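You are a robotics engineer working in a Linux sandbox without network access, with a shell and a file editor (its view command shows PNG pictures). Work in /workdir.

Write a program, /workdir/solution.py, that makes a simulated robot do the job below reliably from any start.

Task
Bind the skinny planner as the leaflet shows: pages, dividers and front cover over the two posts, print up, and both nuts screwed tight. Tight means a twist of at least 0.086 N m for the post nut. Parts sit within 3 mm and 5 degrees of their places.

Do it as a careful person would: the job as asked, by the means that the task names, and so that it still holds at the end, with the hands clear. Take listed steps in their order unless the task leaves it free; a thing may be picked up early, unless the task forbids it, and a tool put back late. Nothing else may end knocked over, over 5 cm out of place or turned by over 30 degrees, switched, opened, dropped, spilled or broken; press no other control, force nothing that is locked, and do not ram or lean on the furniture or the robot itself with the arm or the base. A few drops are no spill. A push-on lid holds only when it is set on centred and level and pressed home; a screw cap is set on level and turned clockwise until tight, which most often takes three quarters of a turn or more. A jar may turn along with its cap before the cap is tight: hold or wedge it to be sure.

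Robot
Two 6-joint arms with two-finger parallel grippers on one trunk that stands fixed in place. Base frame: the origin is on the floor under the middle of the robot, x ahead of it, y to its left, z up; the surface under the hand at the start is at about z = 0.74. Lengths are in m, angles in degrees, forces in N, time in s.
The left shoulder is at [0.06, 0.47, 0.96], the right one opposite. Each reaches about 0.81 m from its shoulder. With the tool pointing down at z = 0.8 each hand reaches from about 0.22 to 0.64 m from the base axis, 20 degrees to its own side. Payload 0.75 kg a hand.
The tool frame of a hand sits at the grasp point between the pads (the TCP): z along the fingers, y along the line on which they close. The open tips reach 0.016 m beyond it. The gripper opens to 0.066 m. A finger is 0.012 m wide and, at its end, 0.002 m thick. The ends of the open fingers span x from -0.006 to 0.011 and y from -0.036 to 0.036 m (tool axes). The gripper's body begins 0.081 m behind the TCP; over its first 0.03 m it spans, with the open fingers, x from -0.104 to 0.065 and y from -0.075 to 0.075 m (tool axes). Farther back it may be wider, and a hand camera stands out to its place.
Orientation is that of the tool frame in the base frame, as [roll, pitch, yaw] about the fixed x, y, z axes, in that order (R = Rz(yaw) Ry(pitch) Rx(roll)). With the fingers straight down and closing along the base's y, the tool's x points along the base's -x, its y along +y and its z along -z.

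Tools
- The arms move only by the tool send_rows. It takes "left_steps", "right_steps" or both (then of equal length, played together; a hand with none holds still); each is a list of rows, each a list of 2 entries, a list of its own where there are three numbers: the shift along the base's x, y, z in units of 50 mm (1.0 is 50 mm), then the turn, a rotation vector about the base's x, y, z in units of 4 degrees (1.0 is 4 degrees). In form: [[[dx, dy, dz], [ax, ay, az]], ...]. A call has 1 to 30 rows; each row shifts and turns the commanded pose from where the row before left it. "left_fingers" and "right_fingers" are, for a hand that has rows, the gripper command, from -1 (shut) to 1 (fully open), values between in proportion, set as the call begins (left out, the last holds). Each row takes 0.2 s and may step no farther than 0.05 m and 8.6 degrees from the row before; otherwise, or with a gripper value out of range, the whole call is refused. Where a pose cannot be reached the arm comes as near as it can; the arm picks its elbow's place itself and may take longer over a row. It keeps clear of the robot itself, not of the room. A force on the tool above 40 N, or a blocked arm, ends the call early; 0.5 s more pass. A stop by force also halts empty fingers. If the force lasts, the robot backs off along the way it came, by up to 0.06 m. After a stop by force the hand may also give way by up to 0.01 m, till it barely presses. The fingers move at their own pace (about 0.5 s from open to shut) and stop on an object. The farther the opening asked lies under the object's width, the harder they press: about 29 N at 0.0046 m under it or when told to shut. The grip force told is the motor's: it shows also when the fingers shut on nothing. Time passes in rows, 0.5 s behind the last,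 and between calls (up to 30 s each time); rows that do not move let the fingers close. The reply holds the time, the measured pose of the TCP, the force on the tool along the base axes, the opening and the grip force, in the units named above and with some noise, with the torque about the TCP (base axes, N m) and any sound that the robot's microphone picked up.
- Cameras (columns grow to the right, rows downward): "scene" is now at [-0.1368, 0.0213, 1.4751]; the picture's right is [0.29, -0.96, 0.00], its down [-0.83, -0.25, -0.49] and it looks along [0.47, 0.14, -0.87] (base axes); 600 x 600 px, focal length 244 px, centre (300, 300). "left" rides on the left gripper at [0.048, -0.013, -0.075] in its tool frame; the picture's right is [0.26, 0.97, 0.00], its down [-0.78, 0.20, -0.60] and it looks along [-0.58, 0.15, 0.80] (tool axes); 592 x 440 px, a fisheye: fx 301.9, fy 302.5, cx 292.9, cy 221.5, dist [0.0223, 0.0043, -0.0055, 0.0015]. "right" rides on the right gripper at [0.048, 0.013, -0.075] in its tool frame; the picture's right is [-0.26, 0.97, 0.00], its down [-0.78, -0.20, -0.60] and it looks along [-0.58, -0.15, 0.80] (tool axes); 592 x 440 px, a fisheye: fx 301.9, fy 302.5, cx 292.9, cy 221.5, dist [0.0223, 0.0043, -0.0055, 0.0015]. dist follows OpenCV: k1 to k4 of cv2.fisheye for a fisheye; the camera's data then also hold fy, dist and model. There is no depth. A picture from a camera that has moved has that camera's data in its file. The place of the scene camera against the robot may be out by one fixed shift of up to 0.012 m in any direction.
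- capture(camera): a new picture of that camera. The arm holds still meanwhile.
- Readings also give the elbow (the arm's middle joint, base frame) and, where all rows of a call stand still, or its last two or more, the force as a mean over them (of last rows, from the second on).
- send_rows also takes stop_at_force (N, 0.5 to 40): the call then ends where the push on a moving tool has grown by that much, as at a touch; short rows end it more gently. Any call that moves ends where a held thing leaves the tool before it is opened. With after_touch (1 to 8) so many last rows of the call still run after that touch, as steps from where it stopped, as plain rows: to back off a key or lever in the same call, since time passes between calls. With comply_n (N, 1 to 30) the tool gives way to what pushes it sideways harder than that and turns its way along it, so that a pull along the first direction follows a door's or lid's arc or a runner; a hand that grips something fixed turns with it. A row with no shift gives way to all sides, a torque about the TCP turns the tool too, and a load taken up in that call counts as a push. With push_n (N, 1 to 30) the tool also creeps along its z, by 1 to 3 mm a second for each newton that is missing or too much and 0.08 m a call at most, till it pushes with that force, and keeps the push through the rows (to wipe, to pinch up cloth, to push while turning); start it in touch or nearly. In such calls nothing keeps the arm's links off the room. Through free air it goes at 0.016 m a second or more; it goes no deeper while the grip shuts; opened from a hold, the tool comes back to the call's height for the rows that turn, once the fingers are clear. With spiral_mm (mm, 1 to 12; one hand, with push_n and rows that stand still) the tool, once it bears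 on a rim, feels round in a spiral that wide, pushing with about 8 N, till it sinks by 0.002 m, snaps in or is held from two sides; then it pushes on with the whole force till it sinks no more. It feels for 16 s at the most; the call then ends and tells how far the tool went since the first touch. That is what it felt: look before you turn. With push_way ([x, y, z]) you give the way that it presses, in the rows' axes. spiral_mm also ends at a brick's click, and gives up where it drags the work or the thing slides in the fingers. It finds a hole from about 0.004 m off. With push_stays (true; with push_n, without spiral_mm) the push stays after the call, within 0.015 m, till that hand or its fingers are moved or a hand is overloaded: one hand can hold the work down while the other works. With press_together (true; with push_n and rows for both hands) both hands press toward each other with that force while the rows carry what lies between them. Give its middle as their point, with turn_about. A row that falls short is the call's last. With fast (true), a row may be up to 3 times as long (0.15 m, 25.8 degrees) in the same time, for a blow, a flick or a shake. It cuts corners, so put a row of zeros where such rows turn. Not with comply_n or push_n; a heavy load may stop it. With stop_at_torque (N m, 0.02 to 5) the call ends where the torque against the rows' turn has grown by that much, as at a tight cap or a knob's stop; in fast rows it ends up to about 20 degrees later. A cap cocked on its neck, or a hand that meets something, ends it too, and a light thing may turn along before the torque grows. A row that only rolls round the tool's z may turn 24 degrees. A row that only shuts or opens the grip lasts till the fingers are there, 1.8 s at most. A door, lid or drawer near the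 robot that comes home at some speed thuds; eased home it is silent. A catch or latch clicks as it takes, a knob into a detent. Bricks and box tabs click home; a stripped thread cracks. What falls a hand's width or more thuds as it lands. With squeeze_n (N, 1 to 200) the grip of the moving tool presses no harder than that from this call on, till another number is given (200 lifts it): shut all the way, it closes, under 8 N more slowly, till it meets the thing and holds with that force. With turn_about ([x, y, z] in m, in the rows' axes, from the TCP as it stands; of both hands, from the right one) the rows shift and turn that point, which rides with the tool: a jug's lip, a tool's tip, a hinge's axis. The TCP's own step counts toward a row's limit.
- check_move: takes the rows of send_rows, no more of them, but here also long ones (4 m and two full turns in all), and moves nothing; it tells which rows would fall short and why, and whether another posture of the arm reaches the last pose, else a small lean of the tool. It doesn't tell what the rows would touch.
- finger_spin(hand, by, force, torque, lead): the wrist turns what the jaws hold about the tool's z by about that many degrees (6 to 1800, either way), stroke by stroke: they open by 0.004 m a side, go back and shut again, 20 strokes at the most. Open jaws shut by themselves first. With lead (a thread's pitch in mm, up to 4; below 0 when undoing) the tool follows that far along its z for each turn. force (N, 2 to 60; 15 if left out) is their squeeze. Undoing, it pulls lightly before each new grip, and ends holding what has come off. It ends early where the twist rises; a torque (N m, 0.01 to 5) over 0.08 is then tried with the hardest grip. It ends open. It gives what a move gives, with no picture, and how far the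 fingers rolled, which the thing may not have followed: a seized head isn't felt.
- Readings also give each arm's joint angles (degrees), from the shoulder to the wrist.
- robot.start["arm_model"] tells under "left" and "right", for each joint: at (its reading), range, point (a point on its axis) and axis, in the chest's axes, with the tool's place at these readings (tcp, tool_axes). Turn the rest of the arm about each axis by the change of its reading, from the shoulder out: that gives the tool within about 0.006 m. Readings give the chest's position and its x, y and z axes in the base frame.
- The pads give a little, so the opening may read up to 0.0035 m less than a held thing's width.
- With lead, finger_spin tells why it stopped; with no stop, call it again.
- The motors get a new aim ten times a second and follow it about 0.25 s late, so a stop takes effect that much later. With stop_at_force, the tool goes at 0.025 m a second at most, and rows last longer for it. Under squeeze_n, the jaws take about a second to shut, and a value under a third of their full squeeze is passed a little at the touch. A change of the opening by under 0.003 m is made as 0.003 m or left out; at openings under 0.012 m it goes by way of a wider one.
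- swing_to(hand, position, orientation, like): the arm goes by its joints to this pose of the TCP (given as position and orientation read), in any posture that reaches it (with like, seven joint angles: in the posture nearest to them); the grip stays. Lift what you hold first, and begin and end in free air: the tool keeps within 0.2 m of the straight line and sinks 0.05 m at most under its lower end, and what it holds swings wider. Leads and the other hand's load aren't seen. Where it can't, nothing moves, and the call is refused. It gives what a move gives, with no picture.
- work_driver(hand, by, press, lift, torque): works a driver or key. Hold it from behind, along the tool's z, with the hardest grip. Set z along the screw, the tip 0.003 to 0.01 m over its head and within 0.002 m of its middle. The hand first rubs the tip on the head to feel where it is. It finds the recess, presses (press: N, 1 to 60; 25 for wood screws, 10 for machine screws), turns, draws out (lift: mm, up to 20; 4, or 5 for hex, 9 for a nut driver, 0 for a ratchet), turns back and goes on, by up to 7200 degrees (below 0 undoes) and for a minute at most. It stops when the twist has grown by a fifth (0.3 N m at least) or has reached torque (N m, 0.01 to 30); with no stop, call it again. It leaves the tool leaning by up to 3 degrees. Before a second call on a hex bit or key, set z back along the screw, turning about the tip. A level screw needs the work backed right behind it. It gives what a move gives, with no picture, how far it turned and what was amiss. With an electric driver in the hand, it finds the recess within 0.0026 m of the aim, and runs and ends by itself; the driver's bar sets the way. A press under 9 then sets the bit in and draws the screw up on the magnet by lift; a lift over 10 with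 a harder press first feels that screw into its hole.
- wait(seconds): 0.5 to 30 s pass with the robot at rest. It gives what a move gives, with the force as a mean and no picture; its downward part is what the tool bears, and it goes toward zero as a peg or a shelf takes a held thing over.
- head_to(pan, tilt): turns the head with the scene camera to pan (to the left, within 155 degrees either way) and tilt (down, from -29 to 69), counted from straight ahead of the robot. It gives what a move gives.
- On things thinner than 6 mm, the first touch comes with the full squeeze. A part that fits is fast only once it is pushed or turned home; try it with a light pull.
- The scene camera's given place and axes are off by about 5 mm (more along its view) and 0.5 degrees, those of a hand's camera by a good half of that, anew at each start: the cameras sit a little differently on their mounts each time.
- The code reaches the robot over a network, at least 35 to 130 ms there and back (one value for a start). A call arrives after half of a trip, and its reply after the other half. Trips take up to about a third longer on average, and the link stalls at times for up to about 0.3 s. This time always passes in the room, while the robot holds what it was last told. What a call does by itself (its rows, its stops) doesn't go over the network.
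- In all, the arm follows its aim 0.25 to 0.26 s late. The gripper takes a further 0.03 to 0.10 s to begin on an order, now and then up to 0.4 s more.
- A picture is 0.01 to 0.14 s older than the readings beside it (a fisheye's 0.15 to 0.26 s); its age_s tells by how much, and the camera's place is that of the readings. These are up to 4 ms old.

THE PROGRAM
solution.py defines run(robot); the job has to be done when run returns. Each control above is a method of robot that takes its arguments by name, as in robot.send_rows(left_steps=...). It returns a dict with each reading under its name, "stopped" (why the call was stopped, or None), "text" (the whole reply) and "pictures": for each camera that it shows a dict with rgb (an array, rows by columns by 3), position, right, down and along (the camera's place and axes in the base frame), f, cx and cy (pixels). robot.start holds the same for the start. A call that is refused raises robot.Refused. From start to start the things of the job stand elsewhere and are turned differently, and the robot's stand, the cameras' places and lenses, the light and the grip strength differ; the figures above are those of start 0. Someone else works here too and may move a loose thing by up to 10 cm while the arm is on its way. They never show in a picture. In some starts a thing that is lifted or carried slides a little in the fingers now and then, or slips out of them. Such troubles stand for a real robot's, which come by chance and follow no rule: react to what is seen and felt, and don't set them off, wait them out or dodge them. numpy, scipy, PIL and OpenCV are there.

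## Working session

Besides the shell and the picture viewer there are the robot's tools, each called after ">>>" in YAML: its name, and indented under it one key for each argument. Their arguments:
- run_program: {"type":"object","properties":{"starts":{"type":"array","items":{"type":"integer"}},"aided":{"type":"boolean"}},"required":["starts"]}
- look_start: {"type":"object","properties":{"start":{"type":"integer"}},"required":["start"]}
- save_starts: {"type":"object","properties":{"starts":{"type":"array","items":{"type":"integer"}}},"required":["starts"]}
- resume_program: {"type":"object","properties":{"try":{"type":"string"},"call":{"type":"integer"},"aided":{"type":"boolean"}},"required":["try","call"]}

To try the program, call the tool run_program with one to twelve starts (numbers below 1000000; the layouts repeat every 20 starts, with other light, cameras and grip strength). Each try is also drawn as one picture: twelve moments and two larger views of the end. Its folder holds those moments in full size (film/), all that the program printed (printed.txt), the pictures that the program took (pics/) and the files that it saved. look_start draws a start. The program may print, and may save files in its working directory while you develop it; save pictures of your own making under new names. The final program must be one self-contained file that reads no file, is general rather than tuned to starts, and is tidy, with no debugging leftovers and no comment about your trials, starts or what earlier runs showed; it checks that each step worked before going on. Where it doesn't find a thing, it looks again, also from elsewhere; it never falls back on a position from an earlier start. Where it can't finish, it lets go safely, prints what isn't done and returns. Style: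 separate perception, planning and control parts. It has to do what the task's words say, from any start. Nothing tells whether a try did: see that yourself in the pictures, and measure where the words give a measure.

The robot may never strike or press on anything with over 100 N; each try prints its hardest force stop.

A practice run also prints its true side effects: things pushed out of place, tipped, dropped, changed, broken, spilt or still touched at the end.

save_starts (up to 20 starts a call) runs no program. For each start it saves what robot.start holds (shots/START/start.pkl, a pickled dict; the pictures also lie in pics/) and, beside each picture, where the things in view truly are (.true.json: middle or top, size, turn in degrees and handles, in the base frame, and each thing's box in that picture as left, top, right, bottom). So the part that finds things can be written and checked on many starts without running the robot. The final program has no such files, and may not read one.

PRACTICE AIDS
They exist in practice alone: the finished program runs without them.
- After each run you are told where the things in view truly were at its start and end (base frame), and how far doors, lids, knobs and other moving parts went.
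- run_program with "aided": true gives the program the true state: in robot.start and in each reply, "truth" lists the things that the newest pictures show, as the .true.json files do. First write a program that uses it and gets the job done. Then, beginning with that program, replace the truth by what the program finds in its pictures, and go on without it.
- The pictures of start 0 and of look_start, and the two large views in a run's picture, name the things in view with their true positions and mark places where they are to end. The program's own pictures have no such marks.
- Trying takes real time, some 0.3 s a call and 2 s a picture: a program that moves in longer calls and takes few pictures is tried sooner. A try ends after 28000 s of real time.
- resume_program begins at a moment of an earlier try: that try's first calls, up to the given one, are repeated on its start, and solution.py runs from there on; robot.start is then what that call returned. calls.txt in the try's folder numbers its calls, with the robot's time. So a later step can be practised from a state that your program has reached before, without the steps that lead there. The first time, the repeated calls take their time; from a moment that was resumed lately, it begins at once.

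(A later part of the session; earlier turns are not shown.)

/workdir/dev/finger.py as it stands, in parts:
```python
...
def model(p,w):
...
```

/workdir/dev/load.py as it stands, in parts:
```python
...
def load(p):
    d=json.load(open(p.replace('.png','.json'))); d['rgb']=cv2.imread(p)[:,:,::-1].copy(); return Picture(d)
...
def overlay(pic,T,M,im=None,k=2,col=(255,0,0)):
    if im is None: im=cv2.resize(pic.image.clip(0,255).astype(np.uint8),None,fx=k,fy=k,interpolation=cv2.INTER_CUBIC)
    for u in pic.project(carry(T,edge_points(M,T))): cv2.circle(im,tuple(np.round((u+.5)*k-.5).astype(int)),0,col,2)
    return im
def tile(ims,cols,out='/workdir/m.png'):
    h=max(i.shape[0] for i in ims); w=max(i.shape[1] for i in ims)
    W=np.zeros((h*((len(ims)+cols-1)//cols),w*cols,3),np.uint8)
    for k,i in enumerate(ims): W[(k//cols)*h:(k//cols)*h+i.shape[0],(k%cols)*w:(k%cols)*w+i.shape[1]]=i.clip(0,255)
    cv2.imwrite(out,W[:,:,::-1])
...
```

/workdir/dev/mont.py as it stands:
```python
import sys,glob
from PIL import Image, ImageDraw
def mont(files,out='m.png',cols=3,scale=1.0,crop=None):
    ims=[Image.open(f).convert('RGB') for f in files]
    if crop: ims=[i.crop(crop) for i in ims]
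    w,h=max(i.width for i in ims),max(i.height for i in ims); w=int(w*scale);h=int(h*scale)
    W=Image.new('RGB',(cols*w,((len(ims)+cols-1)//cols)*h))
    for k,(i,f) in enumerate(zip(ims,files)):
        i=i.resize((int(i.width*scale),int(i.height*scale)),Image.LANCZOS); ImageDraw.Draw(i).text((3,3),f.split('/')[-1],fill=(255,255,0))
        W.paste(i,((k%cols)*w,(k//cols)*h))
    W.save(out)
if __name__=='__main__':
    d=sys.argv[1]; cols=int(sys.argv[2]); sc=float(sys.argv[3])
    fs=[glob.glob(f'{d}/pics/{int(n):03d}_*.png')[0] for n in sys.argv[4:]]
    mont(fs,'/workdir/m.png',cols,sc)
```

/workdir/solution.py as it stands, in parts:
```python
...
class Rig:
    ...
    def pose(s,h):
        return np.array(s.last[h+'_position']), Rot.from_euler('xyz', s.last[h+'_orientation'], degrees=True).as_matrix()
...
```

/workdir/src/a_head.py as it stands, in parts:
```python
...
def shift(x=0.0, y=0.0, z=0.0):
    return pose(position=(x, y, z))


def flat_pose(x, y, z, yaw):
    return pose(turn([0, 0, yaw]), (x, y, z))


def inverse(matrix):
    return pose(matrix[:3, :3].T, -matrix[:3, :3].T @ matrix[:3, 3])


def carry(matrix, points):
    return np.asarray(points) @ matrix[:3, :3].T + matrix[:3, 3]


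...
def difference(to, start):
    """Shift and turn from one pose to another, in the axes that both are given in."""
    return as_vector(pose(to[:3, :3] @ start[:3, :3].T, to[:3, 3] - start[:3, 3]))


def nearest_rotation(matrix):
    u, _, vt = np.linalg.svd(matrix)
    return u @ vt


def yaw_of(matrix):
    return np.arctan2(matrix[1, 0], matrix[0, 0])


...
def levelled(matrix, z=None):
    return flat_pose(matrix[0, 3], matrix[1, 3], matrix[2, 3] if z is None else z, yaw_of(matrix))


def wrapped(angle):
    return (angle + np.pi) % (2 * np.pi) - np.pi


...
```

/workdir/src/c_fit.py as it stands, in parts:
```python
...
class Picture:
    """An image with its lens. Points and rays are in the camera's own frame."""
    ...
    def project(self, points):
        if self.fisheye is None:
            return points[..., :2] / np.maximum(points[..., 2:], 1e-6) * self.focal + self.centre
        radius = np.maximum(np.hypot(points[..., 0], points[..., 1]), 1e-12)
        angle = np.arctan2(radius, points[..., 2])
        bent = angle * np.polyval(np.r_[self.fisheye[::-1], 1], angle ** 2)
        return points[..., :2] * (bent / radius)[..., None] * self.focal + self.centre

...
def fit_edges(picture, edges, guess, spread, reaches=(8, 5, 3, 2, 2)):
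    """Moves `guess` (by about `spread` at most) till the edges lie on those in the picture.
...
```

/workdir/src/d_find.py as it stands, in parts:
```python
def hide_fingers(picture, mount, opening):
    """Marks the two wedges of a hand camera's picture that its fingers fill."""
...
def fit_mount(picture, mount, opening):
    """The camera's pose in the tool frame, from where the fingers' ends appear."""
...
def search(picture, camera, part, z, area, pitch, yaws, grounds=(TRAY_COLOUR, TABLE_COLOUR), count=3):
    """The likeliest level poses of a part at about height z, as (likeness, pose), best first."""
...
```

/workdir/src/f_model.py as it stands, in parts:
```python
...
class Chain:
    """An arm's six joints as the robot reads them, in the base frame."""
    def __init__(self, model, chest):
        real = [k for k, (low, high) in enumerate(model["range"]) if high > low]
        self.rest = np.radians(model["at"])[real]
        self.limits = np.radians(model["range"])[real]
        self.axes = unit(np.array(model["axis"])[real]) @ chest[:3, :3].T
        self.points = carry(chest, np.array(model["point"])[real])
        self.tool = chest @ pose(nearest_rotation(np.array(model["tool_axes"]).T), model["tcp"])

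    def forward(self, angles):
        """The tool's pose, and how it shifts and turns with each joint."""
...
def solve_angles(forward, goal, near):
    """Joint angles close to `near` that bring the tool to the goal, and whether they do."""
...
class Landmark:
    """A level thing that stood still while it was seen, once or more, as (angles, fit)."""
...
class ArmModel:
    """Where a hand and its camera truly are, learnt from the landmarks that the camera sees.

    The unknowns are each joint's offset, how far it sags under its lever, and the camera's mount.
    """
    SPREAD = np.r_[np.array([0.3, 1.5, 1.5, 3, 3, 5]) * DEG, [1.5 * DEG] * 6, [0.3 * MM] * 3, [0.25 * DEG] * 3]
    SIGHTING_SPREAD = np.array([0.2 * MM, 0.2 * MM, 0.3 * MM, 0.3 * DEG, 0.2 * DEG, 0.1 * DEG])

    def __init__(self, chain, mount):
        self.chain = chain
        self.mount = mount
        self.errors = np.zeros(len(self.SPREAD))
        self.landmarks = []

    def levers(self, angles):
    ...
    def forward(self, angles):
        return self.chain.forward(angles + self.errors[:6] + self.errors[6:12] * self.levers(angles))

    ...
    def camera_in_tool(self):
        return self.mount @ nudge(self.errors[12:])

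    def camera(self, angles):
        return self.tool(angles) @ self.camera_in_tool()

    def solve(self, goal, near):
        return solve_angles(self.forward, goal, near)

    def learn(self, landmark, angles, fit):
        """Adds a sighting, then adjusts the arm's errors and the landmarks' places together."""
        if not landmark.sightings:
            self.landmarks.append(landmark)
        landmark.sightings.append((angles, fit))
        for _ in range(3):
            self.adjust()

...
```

```bash
cd /workdir && cat > src/h_arm.py <<'E'
# ======================================================================================
# Control: one arm
# ======================================================================================

class Setback(Exception):
    """A step didn't work out as planned."""


class Arm:
    """Moves one hand to true poses and takes pictures with its camera.

    A joint trails its aim by its friction, so each aim leads the wanted angle by that much.
    """
    FRICTION = np.array([0.3, 0.8, 0.55, 0.3, 0.35, 0.45]) * DEG
    RUN_UP = np.array([1.5, 1.5, 1.5, 1.5, -1.5, 1.5]) * DEG

    def __init__(self, robot, hand):
        self.robot, self.hand = robot, hand
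        start = robot.start
        chest = pose(nearest_rotation(np.array(start["chest axes"]).T), start["chest position"])
        self.chain = Chain(start["arm_model"][hand], chest)
        self.read(start)
        self.told_mount = inverse(self.chain.forward(self.angles)[0]) @ Picture(start["pictures"][hand]).pose
        self.model = ArmModel(self.chain, self.told_mount)
        self.aim = self.angles.copy()

    @property
    def tool(self):
        return self.model.tool(self.angles)

    def read(self, reply):
        reading = pose(Rotation.from_euler("xyz", reply[self.hand + "_orientation"], degrees=True).as_matrix(),
                       reply[self.hand + "_position"])
        joints = np.radians(reply[self.hand + "_joint angles"])[self.chain.real]
        self.angles = solve_angles(self.chain.forward, reading, joints)[0]
        self.opening = reply[self.hand + "_grip_width"]
        self.reply = reply

    def look(self):
        """A picture taken at rest, with the camera's true pose and the fingers masked."""
        for _ in range(4):
            picture = Picture(self.robot.capture(camera=self.hand)["pictures"][self.hand])
            reading = picture.pose @ inverse(self.told_mount)
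            crept = np.linalg.norm(difference(reading, self.chain.forward(self.angles)[0])[:3])
            self.angles = solve_angles(self.chain.forward, reading, self.angles)[0]
            if crept < 0.35 * MM:
                break
        picture.pose = self.model.camera(self.angles)
        hide_fingers(picture, self.model.camera_in_tool(), self.opening)
        return picture

    def rows(self, aims):
        poses = [self.chain.forward(aim)[0] for aim in [self.aim, *aims]]
        steps = [difference(to, start) for start, to in zip(poses, poses[1:])]
        return [[(step[:3] / (50 * MM)).tolist(), (step[3:] / (4 * DEG)).tolist()] for step in steps]

    def send(self, aims, **options):
        """Plays the joint aims, one to a row; tells whether they ran to their end."""
        for first in range(0, len(aims), 30):
            batch = aims[first:first + 30]
            self.read(self.robot.send_rows(**{self.hand + "_steps": self.rows(batch)}, **options))
            self.aim = batch[-1]
            if self.reply["stopped"] or "out of reach" in self.reply["text"]:
                self.aim = self.angles.copy()
                return False
        return True

    def follow(self, path, rest=0, trust=1.0, **options):
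        """Takes the joints along a path. `trust` is how far the aim is then corrected by the readings."""
        lead = np.clip(self.aim - self.angles, -self.FRICTION, self.FRICTION)
        aims = []
        for start, to in zip([self.angles, *path], path):
            lead = np.clip(lead + 4 * (to - start), -self.FRICTION, self.FRICTION)
            aims.append(to + lead)
        arrived = self.send(aims + aims[-1:] * rest, **options)
        if arrived:
            self.aim = self.aim + trust * (self.angles - path[-1])
        return arrived

    def move(self, *goals, pace=30 * MM, rest=0, trust=1.0, **options):
        """Goes in straight lines through the goals, by at most `pace` a row."""
        path = [self.angles]
        for goal in goals:
            angles = self.model.reach(goal)
            if angles is None:
                raise Setback(f"the {self.hand} arm can't reach {np.round(goal[:3, 3], 3)}")
            path += straight_path(self.model, path[-1], angles, pace)
        return self.follow(path[1:], rest, trust, **options)

    def run_up(self, angles, trust):
        """Comes to the angles from above with all joints moving, which lands them most alike."""
        shares = (1, 1, 0.5, 0.25, 0.12, 0.05, 0)
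        return self.follow([angles - share * self.RUN_UP for share in shares], 3, trust)

    def grip(self, opening, squeeze=None):
        options = {self.hand + "_fingers": float(np.clip(2 * opening / FULL_OPENING - 1, -1, 1))}
        if squeeze:
            options["squeeze_n"] = squeeze
        self.send([self.aim] * 3, **options)
E
python - <<'E'
s=open('/workdir/src/f_model.py').read()
s=s.replace('''        real = [k for k, (low, high) in enumerate(model["range"]) if high > low]
''','''        self.real = real = [k for k, (low, high) in enumerate(model["range"]) if high > low]
''')
s=s.replace('''    def solve(self, goal, near):
        return solve_angles(self.forward, goal, near)
''','''    def reach(self, goal):
        """The elbow-up joint angles for a true pose of the tool, or None."""
        chain = self.chain
        shoulder = chain.points[0]
        bearings = [np.arctan2(*(place[:3, 3] - shoulder)[1::-1]) for place in (goal, chain.tool)]
        seed = np.r_[chain.rest[0] + chain.axes[0, 2] * wrapped(bearings[0] - bearings[1]), self.POSTURE, 0]
        tool, slope = self.forward(seed)
        seed[5] = slope[5, 5] * wrapped(yaw_of(goal) - yaw_of(tool))
        angles, reached = solve_angles(self.forward, goal, seed)
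        angles = wrapped(angles)
        return angles if reached and self.leeway(angles) > 0 else None

    def leeway(self, angles):
        """How far the tightest joint is from its stop, a straight elbow or a straight wrist."""
        low, high = self.chain.limits.T
        return min((angles - low).min(), (high - angles).min(), (angles[2] - 16 * DEG) / 2, angles[4] - 4 * DEG)
''')
s=s.replace('''    SIGHTING_SPREAD =''','''    POSTURE = np.array([32, 92, 0, 55]) * DEG
    SIGHTING_SPREAD =''')
s+='''

def straight_path(model, start, end, pace):
    """Joint angles that take the tool along a straight line, by at most `pace` or 7 degrees a step."""
    ends = [model.tool(angles)[:3, 3] for angles in (start, end)]
    count = int(max(np.linalg.norm(ends[1] - ends[0]) / pace, np.abs(end - start).max() / (7 * DEG))) + 1
    while True:
        path = []
        for share in np.arange(1, count + 1) / count:
            between = start + share * (end - start)
            goal = pose(model.tool(between)[:3, :3], ends[0] + share * (ends[1] - ends[0]))
            angles, reached = solve_angles(model.forward, goal, between)
            path.append(angles if reached and model.leeway(angles) > 0 else between)
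        tools = [model.tool(angles) for angles in [start, *path]]
        if count > 90 or all(np.linalg.norm(difference(b, a)[3:]) < 6.5 * DEG for a, b in zip(tools, tools[1:])):
            return path
        count += 1 + count // 5
'''
open('/workdir/src/f_model.py','w').write(s)
E
cat > dev/build.py <<'E'
import sys,glob
s='\n\n'.join(open(f).read().strip('\n')+'\n' for f in sorted(glob.glob('/workdir/src/*.py')))
for f in sys.argv[1:]: s+='\n\n'+open(f).read()
open('/workdir/solution.py','w').write(s); compile(s,'solution.py','exec'); print(len(s.splitlines()),'lines')
E
cat > dev/lab.py <<'E'
import pickle,time
np.set_printoptions(precision=2,suppress=True,linewidth=200)
NAMES={'back cover':'back cover','note pages':'note page block','teal divider':'teal tab divider','week pages':'week page block','orange divider':'orange tab divider','month pages':'month page block','front cover':'striped front cover'}
U=np.r_[[1e3]*3,[1/DEG]*3]
def show(T): return '%s %s'%(np.round(T[:3,3]*1e3,1),np.round(Rotation.from_matrix(T[:3,:3]).as_euler('xyz',degrees=True),2))
def truth_place(reply,part):
    t=[t for t in reply['truth'] if t['name']==NAMES[part.name]][0]
    return flat_pose(*t['centre'][:2],t['foot_top_z'][0]+part.thickness,(t['yaw']+90)*DEG)
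DOWN=pose(np.diag([-1.,1,-1]))
def at_z(T,z):
    T=T.copy(); T[2,3]=z; return T
def travel(arm,goal,z=.83,**k):
    T=arm.tool; z=max(z,goal[2,3])
    arm.move(*([at_z(T,z)] if T[2,3]<z-.01 else []),at_z(goal,z),goal,**k)
def report(arm,goal,tag=''):
    r=arm.reply
    print('%-10s t=%.1f'%(tag,r['time']),'err',difference(arm.tool,goal)*U,'F',r[arm.hand+'_wrist_force'],'w',arm.opening,r[arm.hand+'_gripper_force'],r['stopped'] or '',[l for l in r['text'].split('\n') if not l.startswith(('left','right','chest','head','time','truth'))])
def sight(arm,pic,part,guess,wide=True):
    cands=[guess]
    if wide:
        x,y=guess[:2,3]
        cands+=[p for _,p in search(pic,pic.pose,part,guess[2,3],(x-.1,x+.1,y-.1,y+.1),.002,yaw_of(guess)+np.arange(-8,9,4)*DEG,count=1)]
    fits=[fit_edges(pic,part.edges,inverse(pic.pose)@c,[5*MM]*3+[2*DEG]*3,(12,8,5,3,2,2)) for c in cands]
    f=max(fits,key=lambda f:f.support); print('   sight',part.name,'%.2f %.2f'%(f.support,f.visible),show(pic.pose@f.pose))
    return f
def calibrate(arm,part,guess):
    lm=Landmark(guess,guess[2,3],.5*MM)
    for k,(dx,dy,z) in enumerate([(-.03,-.03,.82),(.02,.03,.80),(0,0,.79)]):
        travel(arm,at_z(lm.place@shift(dx,dy)@DOWN,z),z=.80,rest=3)
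        pic=arm.look()
        if k==0:
            arm.model.mount,s=fit_mount(pic,arm.model.mount,arm.opening); print('mount',show(arm.model.mount),s); pic.pose=arm.model.camera(arm.angles)
        f=sight(arm,pic,part,lm.place); arm.model.learn(lm,arm.angles,f); print('   errors',arm.model.errors[:6]/DEG,show(lm.place))
    return lm
def observe(arm,part,guess,hs=.5*MM,wide=True):
    travel(arm,guess@shift(0,0,.04)@DOWN,rest=3)
    f=sight(arm,arm.look(),part,guess,wide)
    lm=Landmark(levelled(arm.model.camera(arm.angles)@f.pose),guess[2,3],hs); arm.model.learn(lm,arm.angles,f)
    return lm
def held(arm,part,grip):
    pic=arm.look(); C=arm.model.camera_in_tool()
    f=max([fit_edges(pic,part.edges,inverse(C)@shift(dx,0,0)@inverse(grip),[3*MM]*3+[2*DEG]*3,(12,8,5,3,2,2)) for dx in (0,.003,-.003)],key=lambda f:f.support)
    g=inverse(C@f.pose); print('   held','%.2f %.2f'%(f.support,f.visible),show(g@DOWN)); return g
def pick(arm,part,place,below=2*MM,squeeze=15):
    grip=shift(0,0,TIP_DEPTH-part.thickness-below)@DOWN
    arm.move(place@shift(0,0,.012)@grip,pace=.008); report(arm,place@shift(0,0,.012)@grip,'above')
    arm.move(place@grip,pace=.003,rest=1); report(arm,place@grip,'down')
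    grip=inverse(place)@arm.tool
    arm.grip(0,squeeze); report(arm,place@grip,'shut')
    arm.move(at_z(arm.tool,arm.tool[2,3]+.03),pace=.01,rest=2)
    return held(arm,part,grip)
def insert(arm,part,grip,base,top,off=(0,0),tol=.45*MM):
    """base: posts' frame at post top; top: z of the stack's top"""
    at=base@shift(off[0],off[1],part.thickness)
    q=arm.model.reach(at@grip); dz=arm.model.forward(q)[1][2,1]
    hover=lambda h:q+np.eye(6)[1]*h/dz
    def miss():
        a=arm.angles.copy(); a[1]+=((at@grip)[2,3]-arm.tool[2,3])/dz
        return (carry(arm.model.tool(a)@inverse(grip),POSTS)-carry(at,POSTS))
    travel(arm,at@shift(0,0,.025)@grip)
    for k in range(10):
        arm.run_up(hover(7*MM if k==0 else 3*MM),1 if k<2 else .5)
        m=miss(); h=(arm.tool[2,3]-(at@grip)[2,3])
        print('   settle',k,m[:,:2].ravel()*1e3,'h %.1f'%(h*1e3),(arm.angles-hover(7*MM if k==0 else 3*MM))/DEG)
        if np.linalg.norm(m[:,:2],axis=1).max()<tol and h>.7*MM: break
    a0=arm.angles.copy()
    arm.follow([a0+np.eye(6)[1]*(-(h+5*MM)*s)/dz for s in np.linspace(.2,1,5)],2,0)
    report(arm,at@grip,'pushed'); print('   joints moved',(arm.angles-a0)/DEG)
    g2=held(arm,part,grip)
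    end=at_z(at,top+part.thickness)@grip
    arm.move(end,pace=.003,rest=2,trust=0); report(arm,end,'bottom')
    g2=held(arm,part,grip)
    arm.grip(FULL_OPENING)
    arm.move(at_z(arm.tool,.80),pace=.008,rest=3)
E
cat > dev/x1.py <<'E'
def run(robot):
    L=Arm(robot,'left'); R=Arm(robot,'right'); st=robot.start
    R.move(flat_pose(.3,-.35,.95,0)@DOWN)
    lm=calibrate(L,BACK_COVER,truth_place(st,BACK_COVER))
    top=.743; under=BACK_COVER
    for part,off in zip(LEAFLET_ORDER[::2],[(0,0),(0,.001),(.0015,0)]):
        p=observe(L,part,truth_place(st,part))
        grip=pick(L,part,p.place)
        travel(L,at_z(lm.place,.80)@shift(0,-.03,0)@grip,rest=3); L.look()
        insert(L,part,grip,at_z(lm.place,.775),top,off)
        top+=part.thickness
        print('posts were',show(lm.place))
        lm=observe(L,part,at_z(lm.place,top),wide=False); print('card is',show(lm.place))
    travel(L,flat_pose(.3,.45,.95,0)@DOWN)
E
python dev/build.py dev/lab.py dev/x1.py
```

```text
760 lines
```

>>> run_program:
  starts: [9]
  aided: true

```text
start 9: the program ran to its end; ended at 135 s after 91 calls; force stops 0; side effects: none; picture: runs/007_start9/film.png
truly, at the start (base frame, m): back cover middle [0.38, 0.185, 0.757], turned -117.0 degrees; note page block middle [0.391, 0.454, 0.76], turned -90.0 degrees; teal tab divider middle [0.41, -0.107, 0.759], turned -90.0 degrees; week page block middle [0.391, 0.368, 0.76], turned -90.0 degrees; orange tab divider middle [0.411, 0.065, 0.759], turned -90.0 degrees; month page block middle [0.391, 0.54, 0.76], turned -90.0 degrees; striped front cover middle [0.405, -0.021, 0.759], turned -90.0 degrees; post nut middle [0.271, 0.42, 0.751], turned -90.0 degrees; post nut middle [0.3, -0.02, 0.751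], turned 90.0 degrees; planner leaflet middle [0.66, 0.222, 0.873], turned -85.0 degrees; page tray middle [0.376, 0.454, 0.749], turned -90.0 degrees; cover tray middle [0.39, -0.021, 0.749], turned -90.0 degrees
truly, at the end (base frame, m): back cover middle [0.377, 0.178, 0.757], turned -117.0 degrees; note page block middle [0.377, 0.179, 0.745], turned -117.0 degrees; teal tab divider middle [0.41, -0.107, 0.759], turned -90.0 degrees; week page block middle [0.377, 0.179, 0.75], turned -117.0 degrees; orange tab divider middle [0.411, 0.065, 0.759], turned -90.0 degrees; month page block middle [0.377, 0.179, 0.755], turned -117.0 degrees; striped front cover middle [0.405, -0.021, 0.759], turned -90.0 degrees; post nut middle [0.3, -0.02, 0.751], turned 90.0 degrees; page tray middle [0.376, 0.454, 0.749], turned -90.0 degrees; folded teal t-shirt middle [0.58, -0.405, 0.771], turned -89.0 degrees; folded teal t-shirt middle [0.59, -0.401, 0.75], turned -91.0 degrees; cover tray middle [0.39, -0.021, 0.749], turned -90.0 degrees; planner leaflet middle [0.66, 0.222, 0.873], turned -85.0 degrees
 [ 0.07 -0.02  0.11 -0.47 -0.23 -0.09]
   settle 3 [-0.91  1.76 -0.95  1.7 ] h 2.6 [-0.04  0.03  0.06 -0.14  0.42 -0.01]
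   settle 4 [ 0.39 -0.25  0.52  0.01] h 3.4 [ 0.02  0.09 -0.28 -0.14  0.28  0.35]
   settle 5 [0.58 0.01 0.64 0.14] h 3.0 [-0.03 -0.05  0.09 -0.09 -0.26  0.15]
   settle 6 [ 0.55 -0.81  0.45 -1.  ] h 2.7 [ 0.11  0.15 -0.21 -0.16  0.07  0.04]
   settle 7 [ 0.89  0.23  0.73 -0.09] h 3.3 [-0.1  -0.07  0.06  0.05 -0.22 -0.41]
   settle 8 [-0.04 -0.14 -0.02 -0.12] h 3.0 [-0.08  0.03 -0.05  0.26  0.06 -0.23]
pushed     t=80.4 err [-0.61  0.37  0.13 -0.12  0.16  0.12] F [0.5, 2.0, 9.4] w 0.0553 14.2  []
   joints moved [ 0.01  0.28  0.2  -0.   -0.07  0.11]
   held 0.93 0.85 [-1.7 -1.4  7.7] [ 0.7   0.17 -0.02]
bottom     t=83.5 err [-0.78 -0.15  5.26  0.09 -0.16 -0.15] F [-5.2, 5.3, 13.3] w 0.0553 13.6  []
   held 0.92 0.85 [-2.4 -1.2  7.3] [-0.36 -4.98 -0.27]
posts were [382.4 181.4 748.4] [  0.     0.   -26.41]
   sight week pages 0.94 0.95 [379.7 179.8 753.6] [ -0.21   0.04 -25.81]
card is [379.9 179.7 753.3] [  0.     0.   -25.77]
   sight month pages 1.00 1.00 [390.9 547.8 762.7] [ 0.4  -0.    1.17]
above      t=95.1 err [-1.3  -2.3  -0.79  0.05  0.48  0.48] F [-6.8, -1.8, 3.5] w 0.066 0.0  []
down       t=96.6 err [ 2.33 -0.81  1.11 -0.15 -0.51  0.12] F [1.2, -1.6, 4.1] w 0.066 0.1  []
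shut       t=98.2 err [-0.3   0.21 -0.49 -0.    0.1  -0.1 ] F [-1.5, -1.8, 4.4] w 0.0553 12.9  []
   held 0.98 0.83 [ 1.8 -1.2 10.1] [-0.29 -0.42  0.06]
   settle 0 [-1.41 -0.95 -1.31 -0.74] h 6.9 [ 0.2  -0.14  0.3   0.01 -0.34  0.38]
   settle 1 [ 0.5   0.05  0.33 -0.29] h 3.3 [ 0.02 -0.16  0.23 -0.11 -0.42 -0.22]
   settle 2 [-0.97 -0.02 -0.81  0.33] h 2.6 [-0.02  0.08 -0.06  0.21  0.27  0.15]
   settle 3 [ 0.04 -0.48  0.05 -0.47] h 2.7 [ 0.04  0.08 -0.09 -0.    0.04  0.05]
   settle 4 [-0.15  0.3  -0.04  0.53] h 2.6 [-0.03 -0.    0.1  -0.01 -0.07  0.17]
   settle 5 [ 0.21  0.19  0.11 -0.02] h 2.8 [ 0.    0.14 -0.23 -0.07  0.35 -0.14]
pushed     t=123.1 err [-3.05  2.02 -5.77  0.72  0.92 -0.08] F [0.0, 1.0, 2.9] w 0.0553 13.6  []
   joints moved [0.03 1.03 0.21 0.18 0.06 0.02]
   held 0.96 0.83 [ 1.8 -1.2 10.3] [-0.44 -0.37  0.06]
bottom     t=125.4 err [-2.36  1.34  2.5   0.35  0.33 -0.15] F [-5.0, 5.0, 10.1] w 0.0553 13.5  []
   held 0.93 0.82 [ 1.8 -1.1 10.3] [-0.57 -0.34  0.04]
posts were [379.9 179.5 753.3] [  0.     0.   -25.75]
   sight month pages 0.96 0.96 [378.8 180.4 758.7] [ -0.29   0.01 -25.92]
card is [378.9 180.4 758.4] [  0.    0.  -25.9]
```

```bash
cd /workdir && head -42 runs/007_start9/printed.txt; ls runs/007_start9/pics | grep png | tr '\n' ' '
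```

```text
mount [ 49.3 -10.8 -74. ] [-36.5    0.04  75.13] 1.0
   sight back cover 0.99 1.00 [378.3 178.1 740.8] [ -2.38  -0.59 -27.67]
   errors [ 0.   -0.2   0.04 -2.56  1.48  0.1 ] [381.  188.3 743. ] [  0.     0.   -29.22]
   sight back cover 1.00 0.63 [379.4 192.3 743.5] [  1.21   0.06 -29.24]
   errors [ 0.    0.05 -0.68 -2.04  1.74  3.12] [381.8 187.2 743. ] [  0.     0.   -25.86]
   sight back cover 0.99 0.99 [382.  186.9 742.7] [ -0.24  -0.   -25.85]
   errors [ 0.   -0.1  -0.27 -2.07  1.54  2.95] [381.1 187.9 742.9] [  0.     0.   -26.05]
   sight note pages 1.00 1.00 [390.  460.6 762.2] [0.11 0.24 0.92]
above      t=15.4 err [-0.89  0.86 -0.3   0.15  0.35 -0.34] F [-3.5, -0.4, 3.9] w 0.066 0.1  []
down       t=16.9 err [ 1.43  0.67  0.88 -0.01 -0.36  1.11] F [1.7, 1.8, 3.8] w 0.066 0.1  []
shut       t=18.5 err [-0.33 -1.24 -0.51 -0.31  0.1  -0.01] F [3.0, -0.3, 4.7] w 0.0553 13.2  []
   held 0.91 0.83 [ 0.7 -1.5  9.2] [0.74 0.17 0.99]
   settle 0 [-0.56 -1.01 -0.43 -0.73] h 6.4 [ 0.28  0.14 -0.11 -0.41  0.08  0.79]
   settle 1 [-0.37 -0.07 -0.36 -0.05] h 2.5 [-0.11 -0.12  0.36  0.39 -0.47 -0.34]
pushed     t=32.4 err [-3.09  1.72 -5.41  0.11  0.56  0.13] F [-0.3, 1.6, 3.1] w 0.0553 12.6  []
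   joints moved [ 0.07  0.96  0.19 -0.   -0.02  0.18]
   held 0.97 0.83 [ 0.6 -1.2 10. ] [-0.52 -0.22  0.93]
bottom     t=35.4 err [ 2.06 -0.69  4.9   0.24 -0.38 -0.44] F [-7.0, 7.4, 9.7] w 0.0553 13.4  []
   held 0.90 0.83 [ 0.8 -1.1  9.9] [-0.58  0.94  0.87]
posts were [381.1 187.5 743.1] [  0.     0.   -25.98]
   sight note pages 0.95 1.00 [382.  181.8 748.9] [  0.14   0.09 -26.52]
card is [382.4 181.3 748.4] [  0.     0.   -26.41]
   sight week pages 1.00 1.00 [392.1 372.9 763. ] [-0.03  0.11  1.13]
above      t=45.8 err [-0.17 -0.91  0.06 -0.22 -0.09  0.18] F [1.0, -1.5, 3.1] w 0.066 0.0  []
down       t=47.6 err [-2.4   1.97 -1.23  0.45  0.41 -0.64] F [-3.5, 0.5, 3.4] w 0.066 0.1  []
shut       t=49.1 err [ 1.33  0.49 -0.51  0.19 -0.41  0.2 ] F [-3.4, 1.5, 3.0] w 0.0553 13.7  []
   held 0.98 0.85 [-1.7 -1.3  7.8] [ 0.34  0.18 -0.06]
   settle 0 [-2.62 -2.71 -2.32 -2.11] h 4.5 [ 0.37  0.43 -0.2   0.23  0.31  0.75]
   settle 1 [ 0.58 -1.44  0.7  -1.2 ] h 3.9 [-0.06 -0.12 -0.02  0.37 -0.37 -0.1 ]
   settle 2 [0.96 0.6  0.7  0.06] h 2.7 [ 0.07 -0.02  0.11 -0.47 -0.23 -0.09]
   settle 3 [-0.91  1.76 -0.95  1.7 ] h 2.6 [-0.04  0.03  0.06 -0.14  0.42 -0.01]
   settle 4 [ 0.39 -0.25  0.52  0.01] h 3.4 [ 0.02  0.09 -0.28 -0.14  0.28  0.35]
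   settle 5 [0.58 0.01 0.64 0.14] h 3.0 [-0.03 -0.05  0.09 -0.09 -0.26  0.15]
   settle 6 [ 0.55 -0.81  0.45 -1.  ] h 2.7 [ 0.11  0.15 -0.21 -0.16  0.07  0.04]
   settle 7 [ 0.89  0.23  0.73 -0.09] h 3.3 [-0.1  -0.07  0.06  0.05 -0.22 -0.41]
   settle 8 [-0.04 -0.14 -0.02 -0.12] h 3.0 [-0.08  0.03 -0.05  0.26  0.06 -0.23]
pushed     t=80.4 err [-0.61  0.37  0.13 -0.12  0.16  0.12] F [0.5, 2.0, 9.4] w 0.0553 14.2  []
   joints moved [ 0.01  0.28  0.2  -0.   -0.07  0.11]
   held 0.93 0.85 [-1.7 -1.4  7.7] [ 0.7   0.17 -0.02]
bottom     t=83.5 err [-0.78 -0.15  5.26  0.09 -0.16 -0.15] F [-5.2, 5.3, 13.3] w 0.0553 13.6  []
   held 0.92 0.85 [-2.4 -1.2  7.3] [-0.36 -4.98 -0.27]
posts were [382.4 181.4 748.4] [  0.     0.   -26.41]
000_left.png 000_right.png 000_scene.png 004_left.png 005_left.png 007_left.png 009_left.png 010_left.png 013_left.png 014_left.png 020_left.png 022_left.png 023_left.png 030_left.png 031_left.png 033_left.png 038_left.png 039_left.png 042_left.png 043_left.png 049_left.png 051_left.png 052_left.png 069_left.png 072_left.png 077_left.png 079_left.png 080_left.png 086_left.png 089_left.png 090_left.png 101_left.png 102_left.png 105_left.png 106_left.png 110_left.png 
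```

```bash
cd /workdir && python dev/mont.py runs/007_start9 3 0.9 23 31 33 39 52 69 72 77 90 102 106 110
```

```text
(no output)
```

View /workdir/m.png

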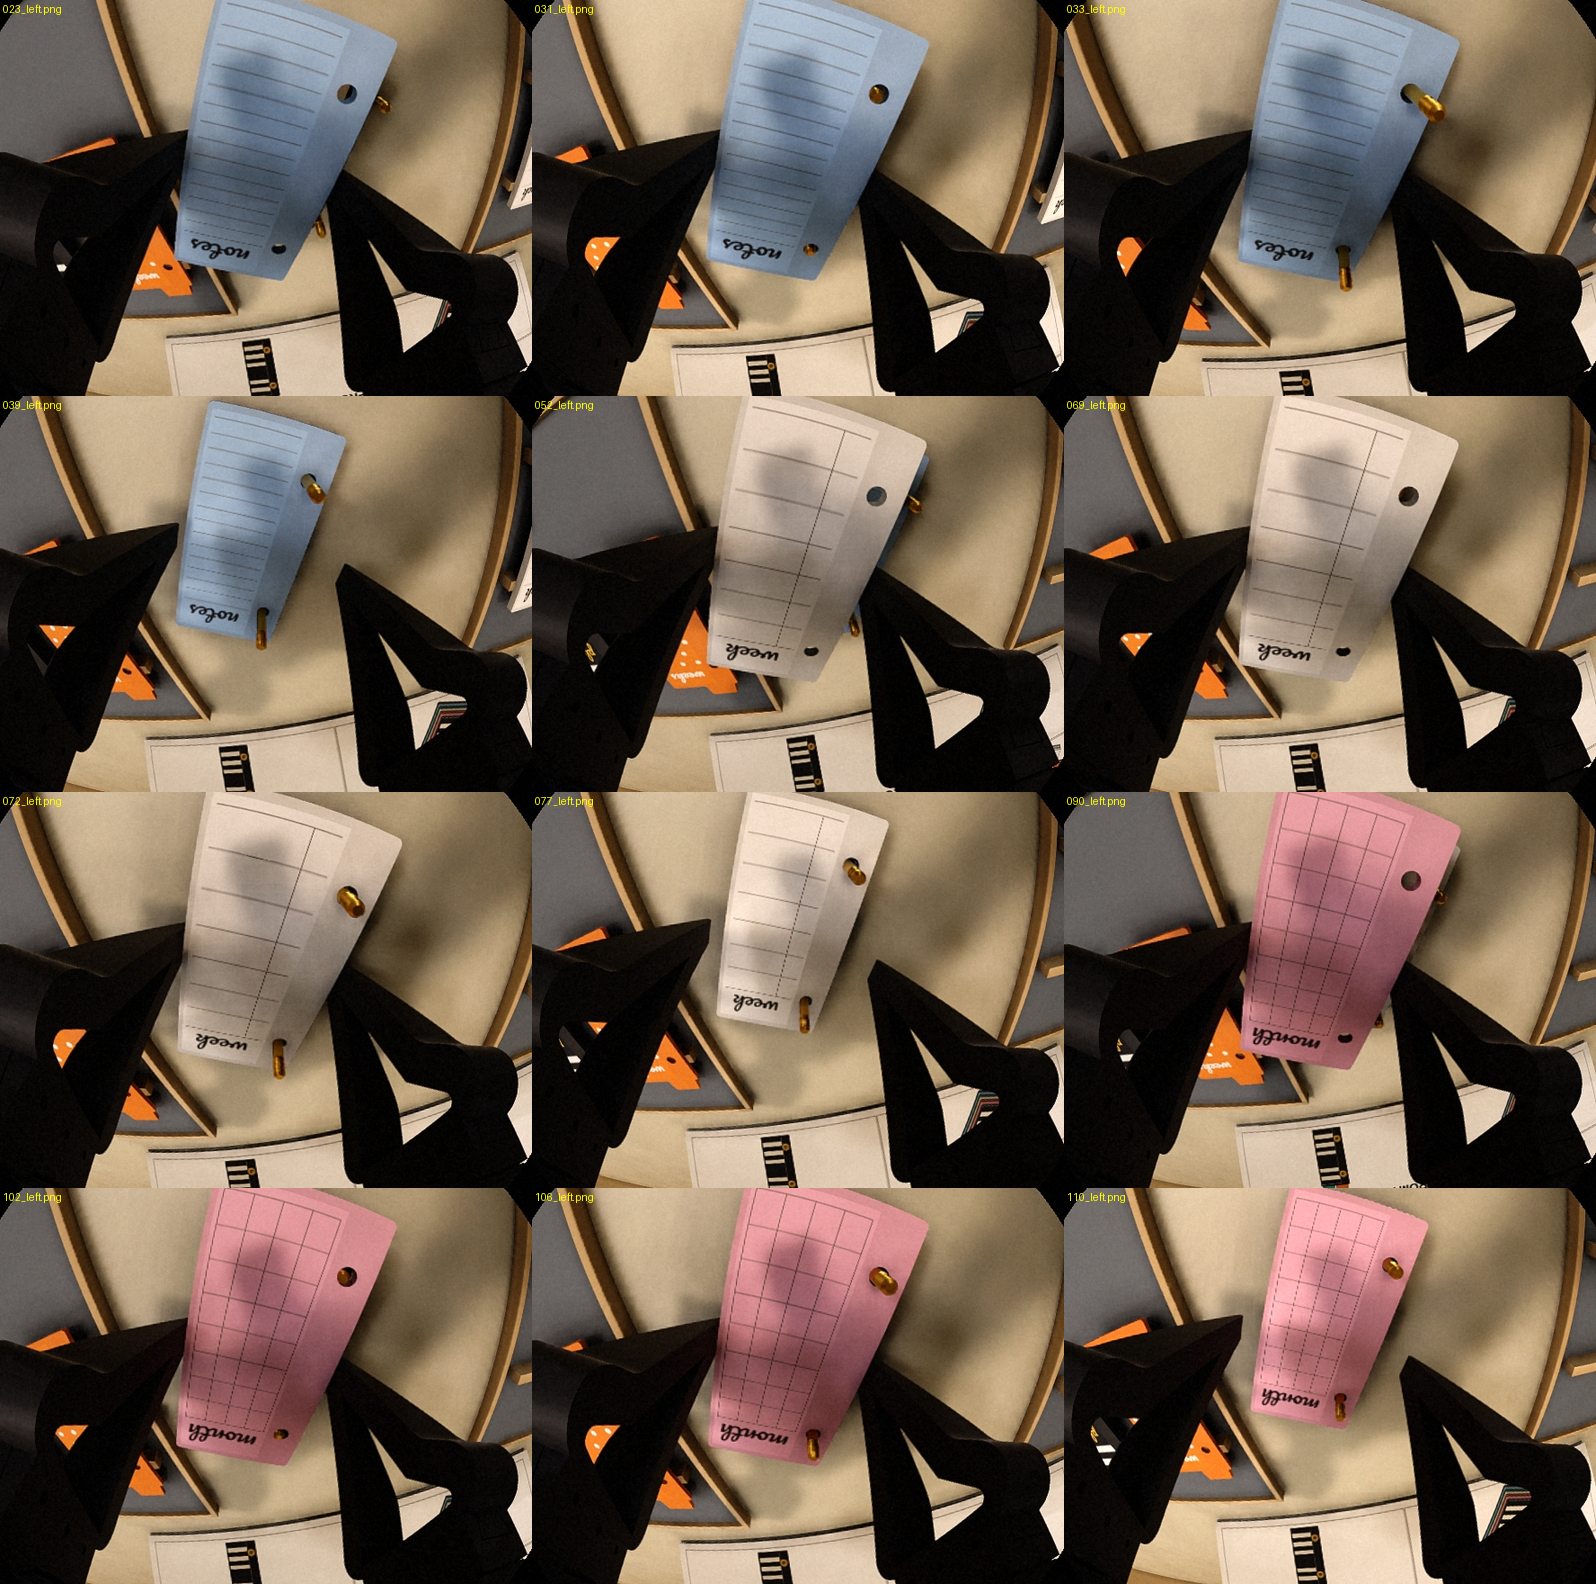

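```bash
cd /workdir && cat > /tmp/a.py <<'E'
exec(open('/workdir/dev/load.py').read())
ims=[]
def crop(f,c,r=22,k=8):
    im=cv2.imread(f)[:,:,::-1]; x,y=c
    return cv2.resize(im[y-r:y+r,x-r:x+r],None,fx=k,fy=k,interpolation=cv2.INTER_CUBIC)
d='runs/007_start9/pics/'
for f,cs in [('039',[(350,104),(291,262)]),('033',[(404,114),(313,305)]),('077',[(359,90),(304,252)]),('110',[(366,90),(308,248)]),('023',[(425,114),(356,252)]),('052',[(425,120),(357,255)])]:
    for c in cs: ims.append(crop(d+f+'_left.png',c))
tile(ims,4)
E
python /tmp/a.py
```

```text
(no output)
```

View /workdir/m.png

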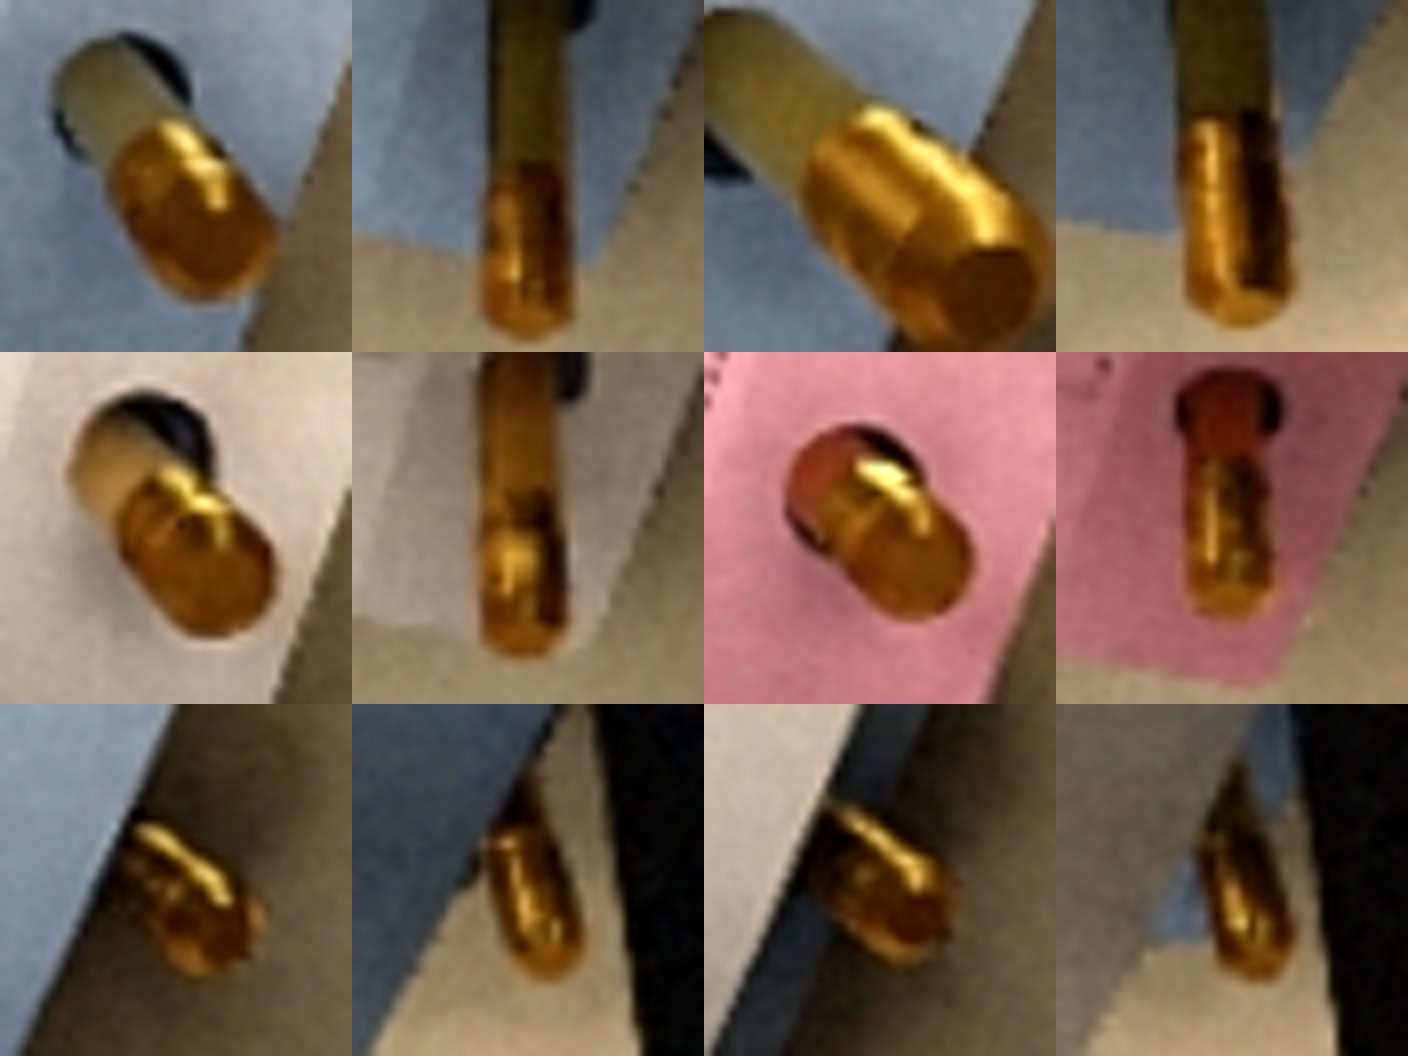

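```bash
cd /workdir && cat > /tmp/a.py <<'E'
exec(open('/workdir/dev/load.py').read())
import copy
def post_edges(eye,R=2.55,r=1.6,ch=1.8):
    edges=[]
    for post in POSTS:
        away=(post-eye)[:2]/eye[2]; bearing=np.arctan2(away[1],away[0])
        for a in bearing+np.linspace(-80,80,13)*DEG:
            out=np.array([np.cos(a),np.sin(a),0])
            rad,z=max([(R,-ch),(r,0)],key=lambda c:c[0]+c[1]*(away@out[:2]))
            edges.append([*(post+(out*rad+[0,0,z])*MM),-out[1],out[0],0,*out,0,0])
        for a in bearing+np.array([-90,90])*DEG:
            out=np.array([np.cos(a),np.sin(a),0])
            edges+=[[*(post+(out*R+[0,0,z])*MM),0,0,1,*out,0,0] for z in np.linspace(-ch,-8,6)]
    return np.array(edges)
def hue(pic):
    p=copy.copy(pic); l=np.log(np.maximum(pic.image,0)+12)
    p.image=np.ascontiguousarray(np.stack([l[...,0]-l[...,2],l[...,0]-l[...,1],.35*l.mean(2)],-1)*70,dtype=np.float32); return p
def locate(pic,part,z):
    best=None
    for _,c in search(pic,pic.pose,part,z,(pic.pose[0,3]-.15,pic.pose[0,3]+.15,pic.pose[1,3]-.15,pic.pose[1,3]+.15),.003,np.arange(0,180,10)*DEG,count=1):
      for fl in (0,np.pi):
        for dz in (0,-.006,.006):
          f=fit_edges(pic,part.edges,inverse(pic.pose)@c@flat_pose(0,0,dz,fl),[8*MM]*3+[3*DEG]*3,(14,10,8,5,3,2,2))
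          if best is None or f.support>best.support: best=f
    return best
ims=[]
N,W,M=LEAFLET_ORDER[::2]
for f,part,z in [('003_start0/pics/011',BACK_COVER,.743),('003_start0/pics/013',BACK_COVER,.743),('003_start0/pics/015',BACK_COVER,.743),('007_start9/pics/005',BACK_COVER,.743),('007_start9/pics/010',BACK_COVER,.743),('007_start9/pics/039',N,.748),('007_start9/pics/077',W,.753),('007_start9/pics/110',M,.758)]:
    pic=load('runs/'+f+'_left.png'); fit=locate(pic,part,z)
    T=fit.pose@shift(0,0,.775-z); E=post_edges(inverse(T)[:3,3])
    print(f,'%.2f'%fit.support)
    for p in (pic,hue(pic)):
        fs=[fit_edges(p,E,T@shift(dx,dy),[1*MM,1*MM,.05*MM,1e-4,1e-4,1*DEG],(3,2,2)) for dx,dy in [(0,0),(.0006,0),(-.0006,0),(0,.0006),(0,-.0006)]]
        g=max(fs,key=lambda f:f.support)
        print('    %.2f'%g.support,(carry(inverse(T)@g.pose,POSTS)-POSTS)[:,:2].ravel()*1e3, np.array([f.support for f in fs]))
    for P in POSTS:
        x,y=np.round(pic.project(carry(T,P))).astype(int); k=6;r=20
        im=overlay(pic,g.pose,E,k=k,col=(0,255,0)); ims.append(im[(y-r)*k:(y+r)*k,(x-r)*k:(x+r)*k])
tile(ims,6)
E
python /tmp/a.py
```

```text
003_start0/pics/011 0.99
    0.66 [-0.33 -0.42 -0.33 -0.11] [0.58 0.56 0.66 0.62 0.56]
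    0.82 [ 0.2   0.14  0.2  -0.82] [0.78 0.76 0.78 0.64 0.82]
003_start0/pics/013 0.99
    0.72 [0.08 0.43 0.07 0.14] [0.7  0.6  0.64 0.72 0.58]
    0.78 [ 0.16  0.21  0.16 -0.22] [0.76 0.72 0.78 0.74 0.78]
003_start0/pics/015 0.92
    0.98 [-0.03 -0.08 -0.03 -0.15] [0.94 0.98 0.86 0.94 0.9 ]
    0.78 [ 0.   -0.33  0.   -0.54] [0.76 0.76 0.78 0.78 0.76]
007_start9/pics/005 0.37
    0.28 [-0.24  0.48 -0.24  0.44] [0.26 0.26 0.28 0.24 0.2 ]
    0.16 [0.12 0.7  0.12 0.75] [0.14 0.14 0.14 0.16 0.14]
007_start9/pics/010 0.17
    0.20 [ 0.83 -0.47  0.83 -0.28] [0.08 0.2  0.2  0.   0.08]
    0.12 [ 0.96 -0.01  0.96 -0.1 ] [0.   0.12 0.   0.   0.  ]
007_start9/pics/039 0.94
    0.80 [-0.49 -0.51 -0.49 -0.64] [0.78 0.8  0.78 0.6  0.78]
    0.50 [-0.94 -0.76 -0.94 -0.35] [0.34 0.26 0.5  0.28 0.48]
007_start9/pics/077 0.24
    0.24 [-1.   -0.05 -1.    0.11] [0.12 0.12 0.24 0.12 0.12]
    0.14 [-0.04 -0.18 -0.04 -0.36] [0.14 0.   0.14 0.08 0.12]
007_start9/pics/110 0.96
    0.84 [-0.02 -0.75 -0.02 -0.51] [0.84 0.82 0.84 0.78 0.82]
    0.56 [-0.33 -0.9  -0.33 -0.94] [0.5  0.2  0.5  0.2  0.56]
```

View /workdir/m.png

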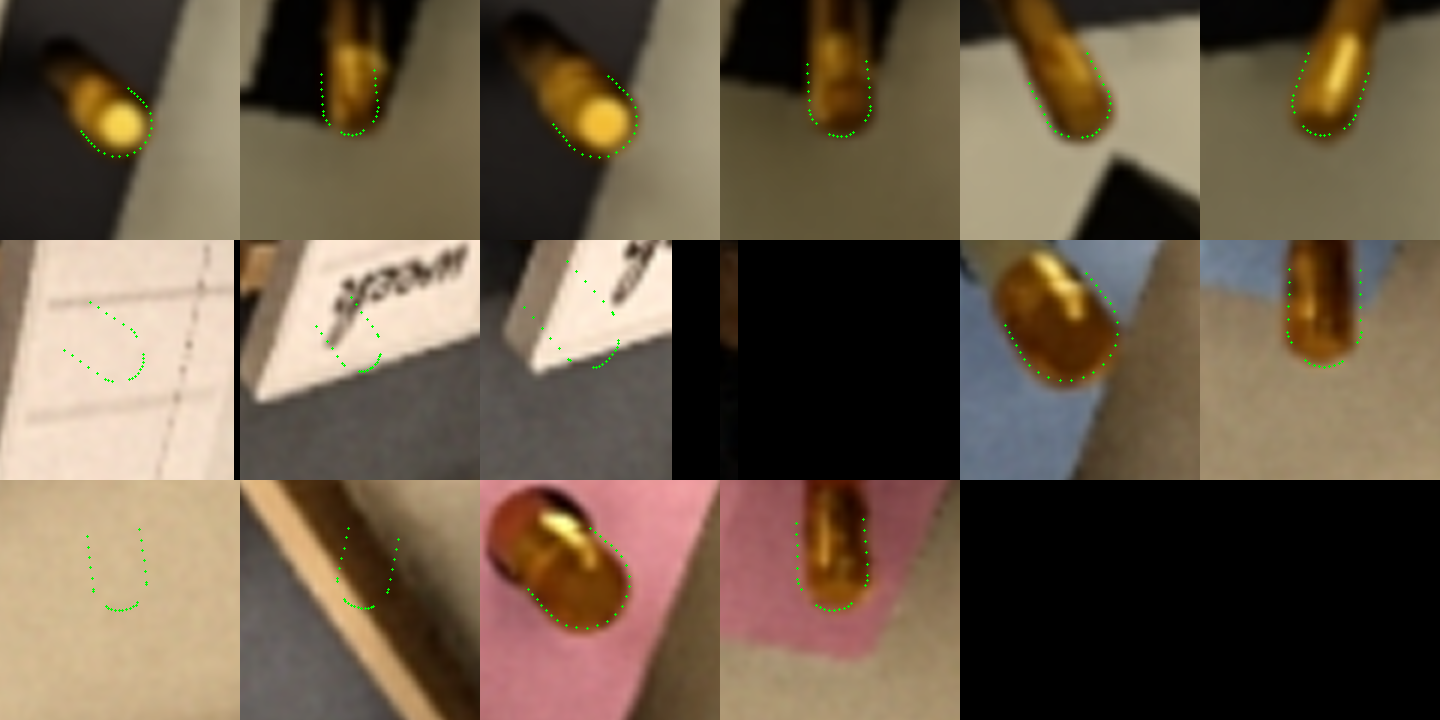

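```bash
cd /workdir && cat > /tmp/a.py <<'E'
exec(open('/workdir/dev/load.py').read())
ims=[]
for f in sorted(glob.glob('shots/*/pics/000_left.png'))[:14]+sorted(glob.glob('shots/*/pics/000_right.png'))[:8]+['runs/003_start0/pics/037_left.png','runs/003_start0/pics/026_left.png']:
    pic=load(f); s=f.split('/')[1] if f.startswith('shots') else '0'
    T=json.load(open(f'shots/{s}/pics/000_scene.true.json'))['things']
    for t in T:
        if t['name']=='post nut':
            P=carry(inverse(pic.pose),t['centre']); u=pic.project(P)
            if P[2]>0 and 35<u[0]<557 and 35<u[1]<405:
                x,y=np.round(u).astype(int); r=34
                ims.append(cv2.resize(pic.image[y-r:y+r,x-r:x+r],None,fx=4,fy=4,interpolation=cv2.INTER_CUBIC))
tile(ims,5); print(len(ims))
E
python /tmp/a.py; grep -c . runs/007_start9/calls.txt; tail -5 runs/007_start9/calls.txt | cut -c1-200
```

```text
16
91
87 127.0 s send_rows
88 129.1 s send_rows
89 131.1 s send_rows
90 131.2 s capture
91 135.2 s send_rows
```

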